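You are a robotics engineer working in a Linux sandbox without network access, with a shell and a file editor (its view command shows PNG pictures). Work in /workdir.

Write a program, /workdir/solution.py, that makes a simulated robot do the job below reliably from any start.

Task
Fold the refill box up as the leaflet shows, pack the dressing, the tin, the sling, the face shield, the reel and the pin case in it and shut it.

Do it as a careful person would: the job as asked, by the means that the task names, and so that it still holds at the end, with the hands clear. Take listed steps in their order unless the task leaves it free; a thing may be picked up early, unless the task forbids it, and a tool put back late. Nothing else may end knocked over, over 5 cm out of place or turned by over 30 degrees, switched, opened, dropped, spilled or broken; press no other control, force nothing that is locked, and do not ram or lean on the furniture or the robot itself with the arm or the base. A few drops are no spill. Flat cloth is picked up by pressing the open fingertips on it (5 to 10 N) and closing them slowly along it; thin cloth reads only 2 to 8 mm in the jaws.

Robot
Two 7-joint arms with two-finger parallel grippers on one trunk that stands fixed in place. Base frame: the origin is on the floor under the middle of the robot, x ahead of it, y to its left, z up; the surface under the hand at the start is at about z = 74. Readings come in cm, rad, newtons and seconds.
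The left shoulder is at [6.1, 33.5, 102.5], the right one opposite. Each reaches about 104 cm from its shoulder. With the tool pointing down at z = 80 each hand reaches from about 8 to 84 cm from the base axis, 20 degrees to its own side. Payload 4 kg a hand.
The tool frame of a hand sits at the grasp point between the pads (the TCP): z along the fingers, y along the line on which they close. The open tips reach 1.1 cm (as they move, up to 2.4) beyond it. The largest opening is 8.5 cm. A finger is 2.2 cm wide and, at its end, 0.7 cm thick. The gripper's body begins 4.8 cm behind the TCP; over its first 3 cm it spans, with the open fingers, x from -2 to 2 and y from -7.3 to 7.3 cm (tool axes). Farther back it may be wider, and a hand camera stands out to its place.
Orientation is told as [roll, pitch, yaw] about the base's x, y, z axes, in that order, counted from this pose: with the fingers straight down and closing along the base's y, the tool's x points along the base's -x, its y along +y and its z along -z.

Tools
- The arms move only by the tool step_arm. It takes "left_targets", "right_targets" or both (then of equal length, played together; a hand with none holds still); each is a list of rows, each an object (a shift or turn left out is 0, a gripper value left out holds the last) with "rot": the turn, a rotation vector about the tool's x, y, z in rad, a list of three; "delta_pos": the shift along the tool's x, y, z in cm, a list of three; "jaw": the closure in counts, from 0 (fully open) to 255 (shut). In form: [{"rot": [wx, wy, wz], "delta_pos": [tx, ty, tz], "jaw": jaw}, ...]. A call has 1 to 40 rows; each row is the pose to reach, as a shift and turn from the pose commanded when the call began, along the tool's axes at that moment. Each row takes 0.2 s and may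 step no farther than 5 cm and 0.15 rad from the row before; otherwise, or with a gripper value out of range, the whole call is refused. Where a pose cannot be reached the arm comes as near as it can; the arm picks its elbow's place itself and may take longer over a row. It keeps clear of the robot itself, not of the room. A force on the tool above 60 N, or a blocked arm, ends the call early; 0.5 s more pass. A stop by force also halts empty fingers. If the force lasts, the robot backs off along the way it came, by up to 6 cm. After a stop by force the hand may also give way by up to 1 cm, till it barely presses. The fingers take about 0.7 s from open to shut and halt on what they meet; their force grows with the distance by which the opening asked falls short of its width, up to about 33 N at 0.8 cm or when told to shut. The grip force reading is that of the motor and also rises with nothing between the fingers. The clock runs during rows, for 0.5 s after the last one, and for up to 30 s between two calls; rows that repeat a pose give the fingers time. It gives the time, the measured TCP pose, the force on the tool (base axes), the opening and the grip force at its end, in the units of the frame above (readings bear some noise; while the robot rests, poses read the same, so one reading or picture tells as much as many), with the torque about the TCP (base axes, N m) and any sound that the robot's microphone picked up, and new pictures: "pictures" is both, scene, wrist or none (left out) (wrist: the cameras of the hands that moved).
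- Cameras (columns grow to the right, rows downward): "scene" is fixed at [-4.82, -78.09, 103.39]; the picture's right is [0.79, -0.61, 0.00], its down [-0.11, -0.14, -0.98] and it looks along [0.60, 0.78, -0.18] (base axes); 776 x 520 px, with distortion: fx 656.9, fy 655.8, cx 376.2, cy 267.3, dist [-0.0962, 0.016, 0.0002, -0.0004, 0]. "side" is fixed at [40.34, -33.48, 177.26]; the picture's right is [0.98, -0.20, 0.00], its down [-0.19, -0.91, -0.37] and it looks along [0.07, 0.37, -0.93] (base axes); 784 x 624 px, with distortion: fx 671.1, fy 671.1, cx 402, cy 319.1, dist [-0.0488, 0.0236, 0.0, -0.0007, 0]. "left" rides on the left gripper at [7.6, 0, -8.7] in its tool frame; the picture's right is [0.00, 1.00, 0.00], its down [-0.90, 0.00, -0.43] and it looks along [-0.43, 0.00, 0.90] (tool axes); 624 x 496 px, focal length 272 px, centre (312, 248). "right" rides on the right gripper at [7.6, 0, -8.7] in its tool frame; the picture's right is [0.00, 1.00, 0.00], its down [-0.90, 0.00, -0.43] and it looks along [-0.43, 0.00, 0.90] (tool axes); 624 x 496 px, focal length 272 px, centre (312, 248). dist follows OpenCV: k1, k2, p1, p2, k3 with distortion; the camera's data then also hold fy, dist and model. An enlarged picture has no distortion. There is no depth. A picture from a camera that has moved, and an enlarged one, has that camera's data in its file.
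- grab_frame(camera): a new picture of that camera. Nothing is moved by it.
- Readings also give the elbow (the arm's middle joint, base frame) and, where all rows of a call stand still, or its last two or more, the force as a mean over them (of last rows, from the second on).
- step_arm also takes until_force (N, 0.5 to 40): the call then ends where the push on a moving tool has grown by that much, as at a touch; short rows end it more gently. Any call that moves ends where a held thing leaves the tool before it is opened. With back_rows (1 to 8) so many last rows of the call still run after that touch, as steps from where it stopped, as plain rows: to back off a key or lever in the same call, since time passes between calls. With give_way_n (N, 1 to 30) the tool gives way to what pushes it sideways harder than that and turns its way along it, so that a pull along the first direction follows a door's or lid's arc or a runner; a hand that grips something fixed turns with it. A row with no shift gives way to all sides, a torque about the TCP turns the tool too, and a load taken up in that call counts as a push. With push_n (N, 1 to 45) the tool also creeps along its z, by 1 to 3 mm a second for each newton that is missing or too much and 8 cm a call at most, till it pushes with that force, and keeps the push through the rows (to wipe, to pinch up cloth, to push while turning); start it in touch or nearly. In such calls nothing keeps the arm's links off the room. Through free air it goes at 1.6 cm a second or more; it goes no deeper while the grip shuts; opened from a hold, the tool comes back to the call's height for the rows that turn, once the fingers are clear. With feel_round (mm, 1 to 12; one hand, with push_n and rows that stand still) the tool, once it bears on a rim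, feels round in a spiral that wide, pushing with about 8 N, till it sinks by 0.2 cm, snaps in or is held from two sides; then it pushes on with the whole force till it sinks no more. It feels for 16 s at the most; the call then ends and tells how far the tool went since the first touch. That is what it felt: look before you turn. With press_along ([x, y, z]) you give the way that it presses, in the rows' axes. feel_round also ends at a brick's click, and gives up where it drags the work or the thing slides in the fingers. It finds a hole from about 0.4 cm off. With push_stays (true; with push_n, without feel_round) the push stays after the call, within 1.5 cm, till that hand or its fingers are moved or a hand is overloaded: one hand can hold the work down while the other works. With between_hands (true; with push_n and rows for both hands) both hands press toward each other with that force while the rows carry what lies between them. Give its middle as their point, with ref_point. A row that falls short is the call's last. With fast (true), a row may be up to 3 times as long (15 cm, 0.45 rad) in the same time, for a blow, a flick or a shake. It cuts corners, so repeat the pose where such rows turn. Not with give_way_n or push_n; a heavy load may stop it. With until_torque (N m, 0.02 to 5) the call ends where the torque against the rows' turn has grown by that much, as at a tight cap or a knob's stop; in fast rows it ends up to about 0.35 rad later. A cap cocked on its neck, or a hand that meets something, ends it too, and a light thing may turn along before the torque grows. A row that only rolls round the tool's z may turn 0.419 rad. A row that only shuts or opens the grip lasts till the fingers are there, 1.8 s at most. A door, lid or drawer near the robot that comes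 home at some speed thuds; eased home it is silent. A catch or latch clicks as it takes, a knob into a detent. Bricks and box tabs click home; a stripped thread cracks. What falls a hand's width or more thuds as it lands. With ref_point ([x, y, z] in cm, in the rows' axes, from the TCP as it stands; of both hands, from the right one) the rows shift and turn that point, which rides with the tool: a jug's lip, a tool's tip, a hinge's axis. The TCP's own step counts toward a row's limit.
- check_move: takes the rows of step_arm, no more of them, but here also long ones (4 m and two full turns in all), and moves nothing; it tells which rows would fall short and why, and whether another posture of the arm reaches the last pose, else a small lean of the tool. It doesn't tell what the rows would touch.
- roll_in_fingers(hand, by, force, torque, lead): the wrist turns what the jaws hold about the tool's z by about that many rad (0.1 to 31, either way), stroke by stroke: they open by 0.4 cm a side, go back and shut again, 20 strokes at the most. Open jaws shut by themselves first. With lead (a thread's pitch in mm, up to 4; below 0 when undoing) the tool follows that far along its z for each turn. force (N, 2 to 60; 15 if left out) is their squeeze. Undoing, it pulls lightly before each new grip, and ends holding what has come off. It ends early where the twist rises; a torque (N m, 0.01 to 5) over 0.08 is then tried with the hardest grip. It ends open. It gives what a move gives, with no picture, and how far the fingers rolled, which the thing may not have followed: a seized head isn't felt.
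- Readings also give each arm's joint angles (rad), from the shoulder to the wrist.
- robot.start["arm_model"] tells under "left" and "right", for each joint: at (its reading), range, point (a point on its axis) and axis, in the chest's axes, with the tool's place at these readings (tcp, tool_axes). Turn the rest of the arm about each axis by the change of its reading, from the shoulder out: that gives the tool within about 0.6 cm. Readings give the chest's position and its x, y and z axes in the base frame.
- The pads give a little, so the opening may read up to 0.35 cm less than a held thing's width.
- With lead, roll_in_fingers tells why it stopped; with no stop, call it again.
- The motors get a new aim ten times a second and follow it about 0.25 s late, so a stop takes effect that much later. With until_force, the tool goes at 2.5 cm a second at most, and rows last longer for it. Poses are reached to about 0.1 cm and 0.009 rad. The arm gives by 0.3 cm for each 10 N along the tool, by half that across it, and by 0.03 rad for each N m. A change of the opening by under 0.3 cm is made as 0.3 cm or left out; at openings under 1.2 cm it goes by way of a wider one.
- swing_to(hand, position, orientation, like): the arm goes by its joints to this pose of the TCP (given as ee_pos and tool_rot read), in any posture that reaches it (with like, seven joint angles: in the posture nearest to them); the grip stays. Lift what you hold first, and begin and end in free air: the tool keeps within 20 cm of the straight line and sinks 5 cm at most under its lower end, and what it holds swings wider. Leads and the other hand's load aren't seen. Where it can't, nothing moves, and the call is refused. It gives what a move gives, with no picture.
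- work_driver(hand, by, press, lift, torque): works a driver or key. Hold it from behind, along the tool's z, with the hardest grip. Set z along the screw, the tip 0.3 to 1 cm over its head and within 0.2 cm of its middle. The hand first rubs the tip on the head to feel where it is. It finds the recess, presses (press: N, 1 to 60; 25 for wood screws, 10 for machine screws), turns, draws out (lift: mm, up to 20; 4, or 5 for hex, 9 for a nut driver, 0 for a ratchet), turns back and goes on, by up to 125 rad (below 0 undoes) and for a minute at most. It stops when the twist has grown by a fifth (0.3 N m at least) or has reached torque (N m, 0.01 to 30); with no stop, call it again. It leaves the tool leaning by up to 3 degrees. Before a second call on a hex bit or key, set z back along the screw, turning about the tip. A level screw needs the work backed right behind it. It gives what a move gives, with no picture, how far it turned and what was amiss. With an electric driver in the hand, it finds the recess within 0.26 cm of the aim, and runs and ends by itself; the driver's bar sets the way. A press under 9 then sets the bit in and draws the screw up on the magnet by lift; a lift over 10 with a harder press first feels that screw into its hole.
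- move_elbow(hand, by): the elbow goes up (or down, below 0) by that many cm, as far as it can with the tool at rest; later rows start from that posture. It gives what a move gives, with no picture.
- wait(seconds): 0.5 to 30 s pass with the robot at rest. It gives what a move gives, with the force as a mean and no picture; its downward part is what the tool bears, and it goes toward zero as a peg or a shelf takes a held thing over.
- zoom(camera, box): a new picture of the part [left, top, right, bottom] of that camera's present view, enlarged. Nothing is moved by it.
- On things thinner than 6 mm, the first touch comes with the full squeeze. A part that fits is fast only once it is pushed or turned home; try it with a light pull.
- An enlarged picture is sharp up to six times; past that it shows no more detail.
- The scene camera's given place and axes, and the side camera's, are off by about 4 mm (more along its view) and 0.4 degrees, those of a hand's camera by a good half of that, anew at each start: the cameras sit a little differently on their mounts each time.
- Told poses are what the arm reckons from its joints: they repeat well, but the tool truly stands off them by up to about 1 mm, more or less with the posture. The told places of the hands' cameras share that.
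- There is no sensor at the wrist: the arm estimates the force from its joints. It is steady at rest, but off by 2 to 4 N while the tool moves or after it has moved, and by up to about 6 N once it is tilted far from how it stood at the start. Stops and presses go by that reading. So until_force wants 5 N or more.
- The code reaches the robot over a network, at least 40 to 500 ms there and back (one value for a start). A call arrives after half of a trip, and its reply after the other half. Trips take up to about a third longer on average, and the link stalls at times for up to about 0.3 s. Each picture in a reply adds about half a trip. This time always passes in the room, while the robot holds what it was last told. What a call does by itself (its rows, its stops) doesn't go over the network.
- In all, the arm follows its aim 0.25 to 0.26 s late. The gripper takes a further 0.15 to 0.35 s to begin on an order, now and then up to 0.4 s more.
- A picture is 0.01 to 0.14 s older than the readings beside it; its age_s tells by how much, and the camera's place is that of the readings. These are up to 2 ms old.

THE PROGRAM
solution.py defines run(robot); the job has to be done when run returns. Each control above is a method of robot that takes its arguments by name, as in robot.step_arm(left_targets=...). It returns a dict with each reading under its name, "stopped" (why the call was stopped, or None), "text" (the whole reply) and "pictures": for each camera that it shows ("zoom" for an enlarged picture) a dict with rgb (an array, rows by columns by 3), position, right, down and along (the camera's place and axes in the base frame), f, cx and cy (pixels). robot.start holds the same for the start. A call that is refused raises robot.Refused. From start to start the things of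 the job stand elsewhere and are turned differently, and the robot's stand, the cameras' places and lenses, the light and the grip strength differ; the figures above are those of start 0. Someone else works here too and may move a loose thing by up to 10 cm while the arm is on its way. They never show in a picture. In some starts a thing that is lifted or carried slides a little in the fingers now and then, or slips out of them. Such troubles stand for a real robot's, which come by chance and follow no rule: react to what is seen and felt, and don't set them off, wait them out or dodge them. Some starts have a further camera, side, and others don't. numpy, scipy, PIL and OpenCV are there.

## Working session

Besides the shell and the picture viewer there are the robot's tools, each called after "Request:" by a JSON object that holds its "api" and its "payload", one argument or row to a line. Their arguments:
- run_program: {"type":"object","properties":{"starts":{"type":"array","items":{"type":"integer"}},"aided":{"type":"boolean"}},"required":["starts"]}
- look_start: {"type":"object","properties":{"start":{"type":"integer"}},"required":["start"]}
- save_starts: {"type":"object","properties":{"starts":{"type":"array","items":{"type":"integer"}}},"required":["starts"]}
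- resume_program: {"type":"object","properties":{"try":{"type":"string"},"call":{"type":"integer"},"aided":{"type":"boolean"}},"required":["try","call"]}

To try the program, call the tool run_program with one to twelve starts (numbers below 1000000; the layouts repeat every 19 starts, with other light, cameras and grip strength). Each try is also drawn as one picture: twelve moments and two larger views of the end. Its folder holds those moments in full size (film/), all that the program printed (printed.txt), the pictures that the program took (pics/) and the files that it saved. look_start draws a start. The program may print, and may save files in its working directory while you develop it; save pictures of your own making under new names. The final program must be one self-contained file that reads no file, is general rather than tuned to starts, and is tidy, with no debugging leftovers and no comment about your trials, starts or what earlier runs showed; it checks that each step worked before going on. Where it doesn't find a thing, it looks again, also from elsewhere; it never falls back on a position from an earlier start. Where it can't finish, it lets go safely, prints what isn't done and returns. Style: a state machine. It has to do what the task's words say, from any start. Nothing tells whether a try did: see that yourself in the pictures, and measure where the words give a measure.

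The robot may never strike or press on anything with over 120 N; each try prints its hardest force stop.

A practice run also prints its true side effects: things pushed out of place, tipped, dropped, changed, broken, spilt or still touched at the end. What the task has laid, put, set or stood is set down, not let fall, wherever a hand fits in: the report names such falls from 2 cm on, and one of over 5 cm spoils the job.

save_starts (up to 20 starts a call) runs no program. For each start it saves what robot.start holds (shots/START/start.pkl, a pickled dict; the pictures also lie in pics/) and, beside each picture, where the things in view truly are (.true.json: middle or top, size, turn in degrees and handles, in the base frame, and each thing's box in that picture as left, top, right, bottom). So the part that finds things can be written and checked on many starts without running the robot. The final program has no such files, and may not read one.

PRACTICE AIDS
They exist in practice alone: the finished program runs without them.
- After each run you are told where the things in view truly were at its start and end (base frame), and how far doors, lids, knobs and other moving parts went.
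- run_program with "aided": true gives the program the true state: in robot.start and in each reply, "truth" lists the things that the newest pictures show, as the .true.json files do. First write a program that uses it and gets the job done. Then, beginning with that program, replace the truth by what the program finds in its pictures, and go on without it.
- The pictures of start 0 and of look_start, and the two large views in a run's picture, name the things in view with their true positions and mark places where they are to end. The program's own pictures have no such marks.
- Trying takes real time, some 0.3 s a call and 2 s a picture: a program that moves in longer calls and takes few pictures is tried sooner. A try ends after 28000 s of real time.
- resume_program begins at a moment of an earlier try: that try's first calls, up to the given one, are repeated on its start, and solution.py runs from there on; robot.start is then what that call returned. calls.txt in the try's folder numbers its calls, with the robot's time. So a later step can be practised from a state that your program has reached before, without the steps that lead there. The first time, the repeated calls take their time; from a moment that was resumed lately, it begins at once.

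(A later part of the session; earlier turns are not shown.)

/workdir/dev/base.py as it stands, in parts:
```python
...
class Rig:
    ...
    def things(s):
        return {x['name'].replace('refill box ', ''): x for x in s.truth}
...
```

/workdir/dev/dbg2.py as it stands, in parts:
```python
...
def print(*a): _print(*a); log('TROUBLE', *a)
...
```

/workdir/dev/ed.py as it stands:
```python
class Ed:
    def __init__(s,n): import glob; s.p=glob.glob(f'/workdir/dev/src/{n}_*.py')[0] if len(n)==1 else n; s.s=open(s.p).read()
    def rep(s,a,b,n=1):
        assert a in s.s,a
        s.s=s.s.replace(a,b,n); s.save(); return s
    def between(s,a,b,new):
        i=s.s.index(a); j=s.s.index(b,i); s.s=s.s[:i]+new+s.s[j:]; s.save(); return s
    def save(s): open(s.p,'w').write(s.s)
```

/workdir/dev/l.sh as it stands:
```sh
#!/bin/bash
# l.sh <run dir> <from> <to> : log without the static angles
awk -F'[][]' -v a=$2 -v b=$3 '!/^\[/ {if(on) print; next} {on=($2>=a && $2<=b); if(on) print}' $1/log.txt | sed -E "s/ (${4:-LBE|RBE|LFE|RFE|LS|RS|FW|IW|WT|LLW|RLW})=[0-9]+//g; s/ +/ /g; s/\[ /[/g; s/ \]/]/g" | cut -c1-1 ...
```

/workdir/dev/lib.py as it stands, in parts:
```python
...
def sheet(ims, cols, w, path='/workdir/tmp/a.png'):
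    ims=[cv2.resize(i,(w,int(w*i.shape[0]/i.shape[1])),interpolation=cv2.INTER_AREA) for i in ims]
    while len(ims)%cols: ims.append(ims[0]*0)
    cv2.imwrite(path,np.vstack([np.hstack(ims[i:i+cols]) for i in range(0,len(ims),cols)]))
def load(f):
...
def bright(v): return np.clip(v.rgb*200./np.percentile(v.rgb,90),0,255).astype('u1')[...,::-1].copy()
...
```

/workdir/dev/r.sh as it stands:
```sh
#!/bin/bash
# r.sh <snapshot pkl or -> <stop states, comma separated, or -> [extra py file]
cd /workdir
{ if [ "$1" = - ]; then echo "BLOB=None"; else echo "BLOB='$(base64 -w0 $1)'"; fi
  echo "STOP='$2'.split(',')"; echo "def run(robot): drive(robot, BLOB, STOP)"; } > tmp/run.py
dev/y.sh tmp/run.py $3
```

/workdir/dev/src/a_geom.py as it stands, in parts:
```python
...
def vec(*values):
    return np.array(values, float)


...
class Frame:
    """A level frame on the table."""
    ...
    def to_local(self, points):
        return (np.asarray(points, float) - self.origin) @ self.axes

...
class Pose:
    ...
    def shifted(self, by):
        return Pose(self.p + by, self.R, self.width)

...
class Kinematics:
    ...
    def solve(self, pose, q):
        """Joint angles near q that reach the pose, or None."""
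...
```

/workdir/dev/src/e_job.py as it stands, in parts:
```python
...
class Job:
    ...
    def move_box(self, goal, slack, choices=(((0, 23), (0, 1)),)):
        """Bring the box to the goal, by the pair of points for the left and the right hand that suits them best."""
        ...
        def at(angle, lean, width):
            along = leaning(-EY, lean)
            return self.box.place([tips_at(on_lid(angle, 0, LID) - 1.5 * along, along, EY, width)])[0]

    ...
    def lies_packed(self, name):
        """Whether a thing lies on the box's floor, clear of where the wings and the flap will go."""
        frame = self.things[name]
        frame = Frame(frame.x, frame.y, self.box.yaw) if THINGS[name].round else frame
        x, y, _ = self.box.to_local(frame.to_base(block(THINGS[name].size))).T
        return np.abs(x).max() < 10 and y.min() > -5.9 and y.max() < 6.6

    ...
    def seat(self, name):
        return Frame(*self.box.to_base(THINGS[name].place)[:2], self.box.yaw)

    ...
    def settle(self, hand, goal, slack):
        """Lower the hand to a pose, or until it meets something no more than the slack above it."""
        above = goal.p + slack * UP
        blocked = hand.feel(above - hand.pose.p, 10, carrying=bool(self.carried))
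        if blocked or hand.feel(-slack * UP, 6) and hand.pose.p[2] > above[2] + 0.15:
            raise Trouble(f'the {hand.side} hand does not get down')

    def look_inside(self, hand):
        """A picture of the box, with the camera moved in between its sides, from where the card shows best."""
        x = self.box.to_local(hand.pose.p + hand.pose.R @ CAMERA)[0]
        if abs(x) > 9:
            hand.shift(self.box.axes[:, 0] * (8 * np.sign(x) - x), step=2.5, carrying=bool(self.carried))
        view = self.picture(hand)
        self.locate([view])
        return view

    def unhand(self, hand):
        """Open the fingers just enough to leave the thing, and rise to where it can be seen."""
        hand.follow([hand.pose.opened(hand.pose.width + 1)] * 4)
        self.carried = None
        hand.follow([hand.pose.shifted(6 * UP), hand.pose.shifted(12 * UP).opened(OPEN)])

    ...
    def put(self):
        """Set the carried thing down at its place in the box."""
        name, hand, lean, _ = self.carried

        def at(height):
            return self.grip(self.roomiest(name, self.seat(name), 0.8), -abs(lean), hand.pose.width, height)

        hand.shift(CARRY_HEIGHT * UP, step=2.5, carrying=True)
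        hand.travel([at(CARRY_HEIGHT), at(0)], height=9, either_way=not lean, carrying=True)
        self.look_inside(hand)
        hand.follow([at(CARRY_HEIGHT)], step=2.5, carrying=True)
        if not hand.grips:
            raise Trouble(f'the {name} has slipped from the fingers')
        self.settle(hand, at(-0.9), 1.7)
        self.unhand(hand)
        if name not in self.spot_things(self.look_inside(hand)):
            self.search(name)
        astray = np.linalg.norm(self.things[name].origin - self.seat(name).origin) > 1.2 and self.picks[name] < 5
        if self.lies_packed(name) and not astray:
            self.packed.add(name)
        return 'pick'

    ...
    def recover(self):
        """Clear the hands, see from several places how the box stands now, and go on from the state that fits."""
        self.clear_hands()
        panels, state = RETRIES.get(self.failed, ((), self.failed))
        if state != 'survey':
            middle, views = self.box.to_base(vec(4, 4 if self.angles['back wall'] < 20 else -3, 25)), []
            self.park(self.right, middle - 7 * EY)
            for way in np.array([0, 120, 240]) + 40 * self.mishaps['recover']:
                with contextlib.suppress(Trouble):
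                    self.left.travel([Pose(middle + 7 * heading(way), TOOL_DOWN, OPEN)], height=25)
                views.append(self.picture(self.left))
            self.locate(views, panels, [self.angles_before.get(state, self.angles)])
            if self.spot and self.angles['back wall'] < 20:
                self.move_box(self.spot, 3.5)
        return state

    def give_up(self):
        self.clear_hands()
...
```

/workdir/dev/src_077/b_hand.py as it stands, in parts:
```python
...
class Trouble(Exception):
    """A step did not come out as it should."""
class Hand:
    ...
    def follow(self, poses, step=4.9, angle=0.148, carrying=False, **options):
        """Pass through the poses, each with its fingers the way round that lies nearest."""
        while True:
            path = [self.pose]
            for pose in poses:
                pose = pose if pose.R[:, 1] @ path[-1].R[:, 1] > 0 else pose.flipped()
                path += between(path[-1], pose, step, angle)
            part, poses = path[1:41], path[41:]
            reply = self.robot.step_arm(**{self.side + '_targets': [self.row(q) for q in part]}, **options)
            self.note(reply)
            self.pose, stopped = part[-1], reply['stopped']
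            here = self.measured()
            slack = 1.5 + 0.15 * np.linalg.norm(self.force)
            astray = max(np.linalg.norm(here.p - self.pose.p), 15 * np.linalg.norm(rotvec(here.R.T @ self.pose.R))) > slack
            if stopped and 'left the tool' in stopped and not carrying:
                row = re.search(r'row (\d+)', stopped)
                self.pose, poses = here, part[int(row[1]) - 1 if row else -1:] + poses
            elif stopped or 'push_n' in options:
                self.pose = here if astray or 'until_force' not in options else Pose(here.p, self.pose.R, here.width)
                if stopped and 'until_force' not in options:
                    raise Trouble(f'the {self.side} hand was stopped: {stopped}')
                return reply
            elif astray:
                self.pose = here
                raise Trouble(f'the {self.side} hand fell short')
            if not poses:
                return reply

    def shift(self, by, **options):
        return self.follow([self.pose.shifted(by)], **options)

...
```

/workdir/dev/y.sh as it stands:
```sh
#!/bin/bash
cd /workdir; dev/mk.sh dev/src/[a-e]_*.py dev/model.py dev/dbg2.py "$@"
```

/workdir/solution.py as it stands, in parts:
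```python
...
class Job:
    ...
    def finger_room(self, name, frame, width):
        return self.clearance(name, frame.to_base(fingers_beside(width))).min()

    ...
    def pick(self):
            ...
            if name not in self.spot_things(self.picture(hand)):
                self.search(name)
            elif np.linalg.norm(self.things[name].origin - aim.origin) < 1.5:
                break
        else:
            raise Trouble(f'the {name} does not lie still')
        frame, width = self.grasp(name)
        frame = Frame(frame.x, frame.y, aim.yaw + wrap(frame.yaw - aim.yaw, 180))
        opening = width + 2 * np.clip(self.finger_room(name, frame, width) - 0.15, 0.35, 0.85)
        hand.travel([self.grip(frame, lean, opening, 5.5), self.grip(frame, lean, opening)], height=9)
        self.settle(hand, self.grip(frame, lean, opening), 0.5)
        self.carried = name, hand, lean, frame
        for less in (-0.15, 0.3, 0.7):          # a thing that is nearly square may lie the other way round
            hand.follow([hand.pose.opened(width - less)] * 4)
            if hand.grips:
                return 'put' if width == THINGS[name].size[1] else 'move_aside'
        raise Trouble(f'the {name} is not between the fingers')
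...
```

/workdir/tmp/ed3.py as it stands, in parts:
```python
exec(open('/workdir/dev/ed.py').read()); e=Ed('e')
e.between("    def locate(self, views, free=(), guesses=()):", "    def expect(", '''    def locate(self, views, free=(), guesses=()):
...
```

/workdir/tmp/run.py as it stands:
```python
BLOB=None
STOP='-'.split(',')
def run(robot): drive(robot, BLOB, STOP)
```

```bash
cd /workdir; cat > tmp/ed4.py <<'EOF'
exec(open('/workdir/dev/ed.py').read()); e=Ed('e')
e.rep('''        if abs(x) > 9:
            hand.shift(self.box.axes[:, 0] * (8 * np.sign(x) - x), step=2.5, carrying=bool(self.carried))
''','''        inward = self.box.axes[:, 0] * (8 * np.sign(x) - x)
        if abs(x) > 9 and hand.arm.solve(hand.pose.shifted(1.3 * inward), hand.joints) is not None:
            hand.shift(inward, step=2.5, carrying=bool(self.carried))
''')
b=Ed('b')
b.rep('''                raise Trouble(f'the {self.side} hand fell short')
''','''                raise Trouble(f'the {self.side} hand fell short')
            elif 'out of reach' in reply['text']:
                self.pose = here
''')
EOF
python3 tmp/ed4.py; dev/l.sh runs/082_start212 262 300 | cut -c1-130 | grep -v "travel/travel"
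```

```text
[262] THINGS slin=[0.2 -0. 0.5] face=[0.2 -0.1 -0.3] reel=[0.2 -0.1 0.]
[264] THINGS slin=[0.1 -0.1 -0.6] face=[0.1 -0.1 1.]
[266] feel/shift t=489 |r e=[0.05 0.05 -0.05] F=[-1.1 -0.3 -1.3] w=5.51 g=0 z=1.73 L=2 LF=50 box=47.6,12.3,0
[267] feel/shift t=489 |r e=[0.09 0.04 0.04] F=[-2. -2.1 -1.1] w=5.51 g=0 z=1.32 L=2 LF=50 box=47.6,12.3,0
[268] step/pick t=491 |r e=[0.09 0.03 0.04] F=[-2. -2.1 -1.1] w=3.92 g=0 z=1.07 L=2 LF=50 box=47.6,12.3,0
[269] step/pick t=493 |r e=[0.09 0.03 0.05] F=[-2. -2.2 -1.] w=3.82 g=18 z=1.07 L=2 LF=50 box=47.6,12.3,0
[269] STATE put t=493 L=2 LF=50 box=47.6,12.3,0
[270] put/shift t=494 |r e=[0.06 -0.02 0.05] F=[0.2 2.4 -1.7] w=3.82 g=18 z=7.27 L=2 LF=50 box=47.6,12.3,0
[272] LOOK [47.6 12.32 -0.38] err [0. 0.02 -0.38] 1.00 470
[273] step/put t=499 |r e=[-0.04 0.03 -0.01] F=[-2.3 0.2 -0.9] w=3.82 g=20 z=7.21 BW=36 box=47.6,12.3,0
 (274 step_arm) stopped in row 2 (right hand): the held thing left the tool; the commanded pose is now the measured one
[274] feel/shift t=501 |r e=[0. 0. 0.] F=[-2. 0.5 -1.9] w=3.46 g=0 z=2.62 BW=36 box=47.6,12.3,0
TROUBLE put: the right hand does not get down
[274] STATE recover t=501 BW=36 box=47.6,12.3,0
[275] recover/clear_hands t=504 |r e=[0.01 -0.02 0.02] F=[-0.1 0. -2.1] w=4.64 g=0 z=14.85 BW=36 L=2 LF=50 box=47.6,12.3,0
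[282] LOOK [47.6 12.32 0.12] err [0. 0.02 0.12] 1.00 2047 back wall=40(36) lid=-2(2)
[282] STATE pick t=515 box=47.6,12.3,0
[285] THINGS face=[0.2 -0. 0.4] reel=[0.2 -0.1 0.]
[287] THINGS face=[0.1 -0.1 -0.1] reel=[0.1 -0.1 0.] pin =[0.1 -0.1 -0.9]
[289] THINGS
[291] THINGS face=[0.2 -0.1 -0.] reel=[0.1 -0.1 0.]
[293] THINGS dres=[0.1 -0. -0.2] tin=[0.2 -0. 1.3] slin=[0.2 -0.1 -2.6] face=[0.2 -0.2 -0.4]
[296] THINGS tin=[0.1 -0. 0.1] slin=[0.1 -0.1 -0.1]
[298] feel/shift t=544 |r e=[0.07 -0.01 -0.03] F=[-0.5 0.1 1.] w=5.11 g=0 z=1.68 BW=36 LF=50 box=47.6,12.3,0
[299] feel/shift t=545 |r e=[0.03 0.03 0.] F=[-0.4 -0.2 0.7] w=5.11 g=0 z=1.21 BW=36 LF=50 box=47.6,12.3,0
[300] step/pick t=547 |r e=[0.03 0.03 0.04] F=[-0.4 -0.2 0.8] w=3.92 g=0 z=1.07 BW=36 LF=50 box=47.6,12.3,0
```

```bash
cd /workdir; cat > tmp/ed5.py <<'EOF'
exec(open('/workdir/dev/ed.py').read()); e=Ed('e')
e.rep('''        self.settle(hand, at(-0.9), 1.7)
        self.unhand(hand)
''','''        self.settle(hand, at(-0.9), 1.7)
        self.things[name] = self.seat(name)
        self.packed.add(name)
        self.unhand(hand)
''')
e.rep('''        if self.lies_packed(name) and not astray:
            self.packed.add(name)
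''','''        if astray or not self.lies_packed(name):
            self.packed.remove(name)
''')
e.rep('''                self.move_box(self.spot, 3.5)
        return state
''','''                self.move_box(self.spot, 3.5)
        self.mishaps['recover'] = 0
        return state
''')
EOF
python3 tmp/ed5.py; python3 - <<'EOF'
exec(open('/workdir/dev/lib.py').read())
ims=[]
for n in (410,415,417):
    v,d=load(f'runs/082_start215/v{n}.pkl'); ims.append(bright(v)); b=Frame(*d['box']); q=d['pose'][1]
    print(n,b.to_local(q['p']),q['R'][:,2],q['R'][:,0],b.to_local(vec(*d['known']['pin case']['centre'])),d['known']['pin case']['yaw'])
sheet(ims,3,520)
EOF
grep -A3 "^\[411\]" runs/082_start215/log.txt | cut -c1-220
```

```text
410 [-7.52  3.56 14.42] [ 0.2  -0.   -0.98] [-0.98 -0.   -0.2 ] [-7.17  3.45  1.1 ] 180.0
[411]   travel/travel t=741 |r e=[ 0.04  0.08 -0.09] F=[2.  0.5 2. ] w=5.12 g=0 z=6.62 BW=37 FW=89 IW=92 LBE=87 LFE=90 LLW=94 LS=89 WT=87 box=54.8,22.0,0
[412]   feel/shift t=744 |r e=[0. 0. 0.] F=[ 3.6  2.2 -0.2] w=5.12 g=0 z=4.05 BW=28 FW=89 IW=92 LBE=84 LFE=90 LLW=94 LS=90 WT=87 box=54.8,22.0,0
TROUBLE pick: the right hand does not get down
[412] STATE recover t=744 BW=28 FW=89 IW=92 LBE=84 LFE=90 LLW=94 LS=90 WT=87 box=54.8,22.0,0Traceback (most recent call last):
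  File "<stdin>", line 4, in <module>
  File "<string>", line 22, in load
FileNotFoundError: [Errno 2] No such file or directory: 'runs/082_start215/v415.pkl'
```

View /workdir/tmp/a.png

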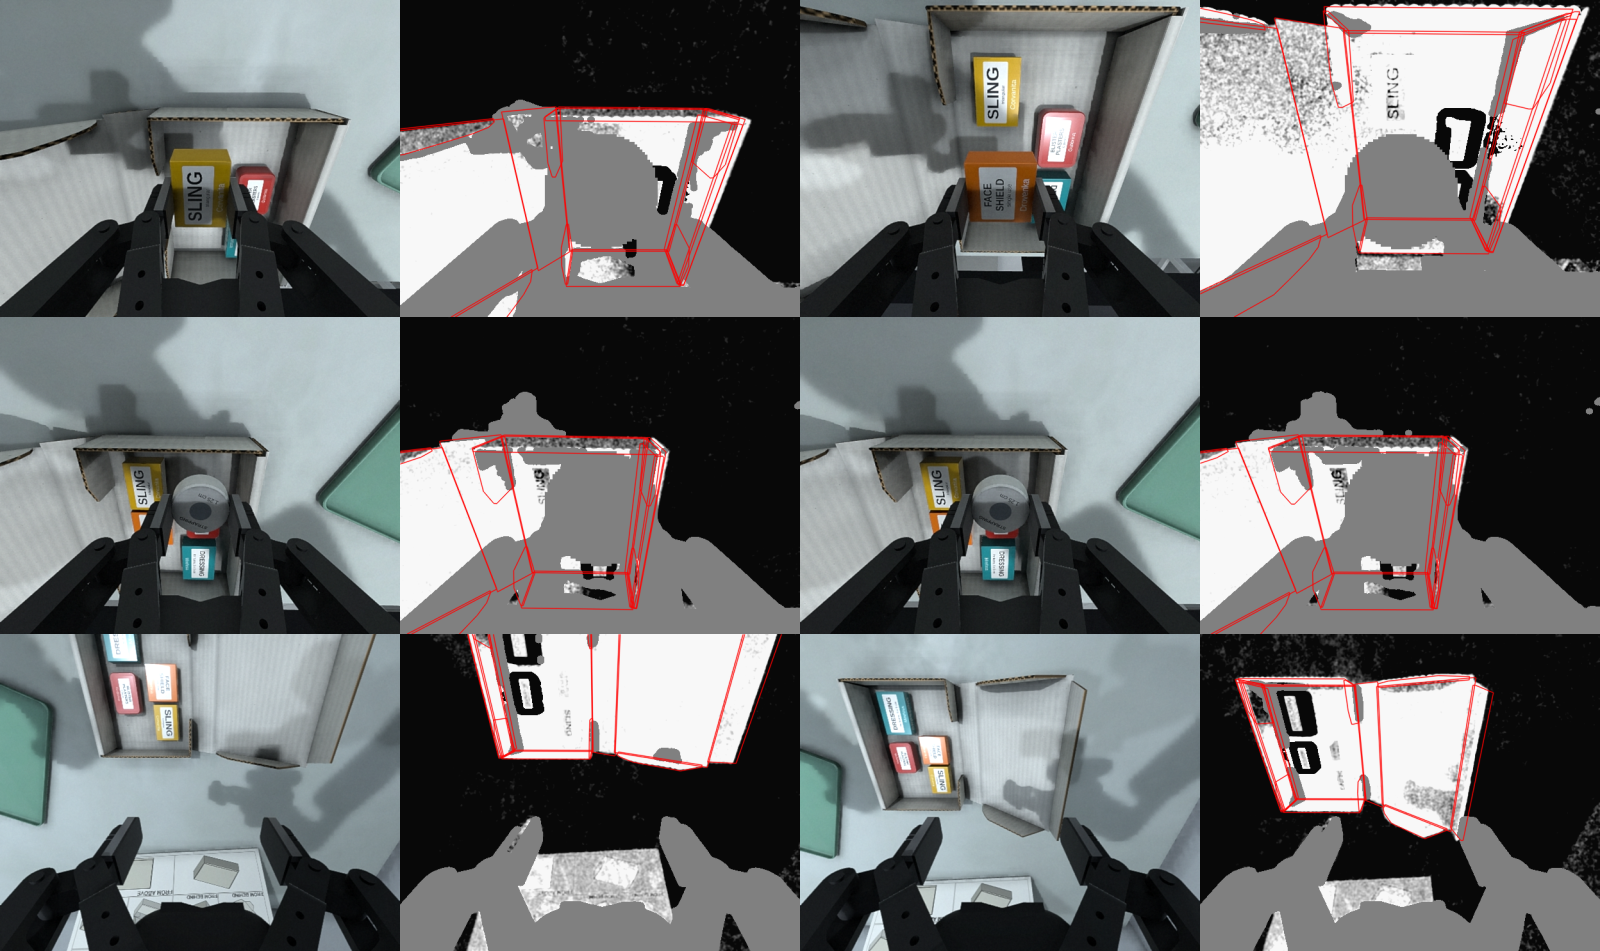

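```bash
cd /workdir; ls runs/082_start215/v41* runs/082_start215/v42*| tr '\n' ' '; python3 - <<'EOF'
exec(open('/workdir/dev/lib.py').read())
ims=[]
for f in sorted(glob.glob('runs/082_start215/v41?.pkl'))[:4]:
    v,d=load(f); ims.append(bright(v)[:330]); b=Frame(*d['box']); print(f[-8:],b.to_local(vec(*d['known']['pin case']['centre'])),d['known']['pin case']['yaw'])
sheet(ims,2,520)
EOF
```

```text
runs/082_start215/v410.pkl runs/082_start215/v416.pkl runs/082_start215/v418.pkl runs/082_start215/v420.pkl runs/082_start215/v423.pkl v410.pkl [-7.17  3.45  1.1 ] 180.0
v416.pkl [-7.17  3.55  1.1 ] 180.0
v418.pkl [-7.17  3.55  1.1 ] 180.0
```

View /workdir/tmp/a.png

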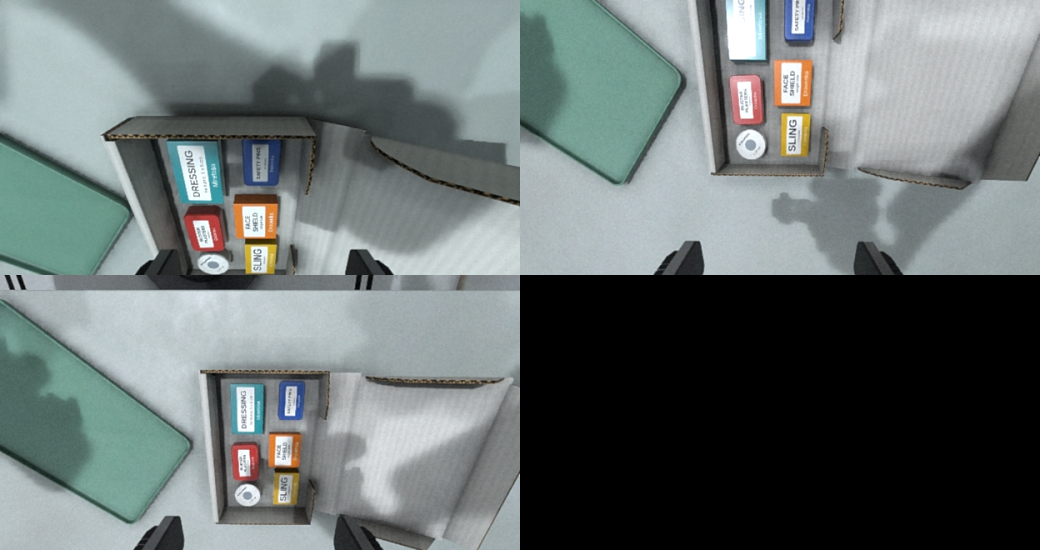

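```bash
cd /workdir; python3 - <<'EOF'
exec(open('/workdir/dev/ed.py').read()); e=Ed('e')
e.rep("np.clip(self.finger_room(name, frame, width) - 0.15, 0.35, 0.85)","np.clip(self.finger_room(name, frame, width) - 0.5, 0.35, 0.85)")
EOF
dev/r.sh - -; python3 -c "import ast;ast.parse(open('solution.py').read())"
```

```text
(no output)
```

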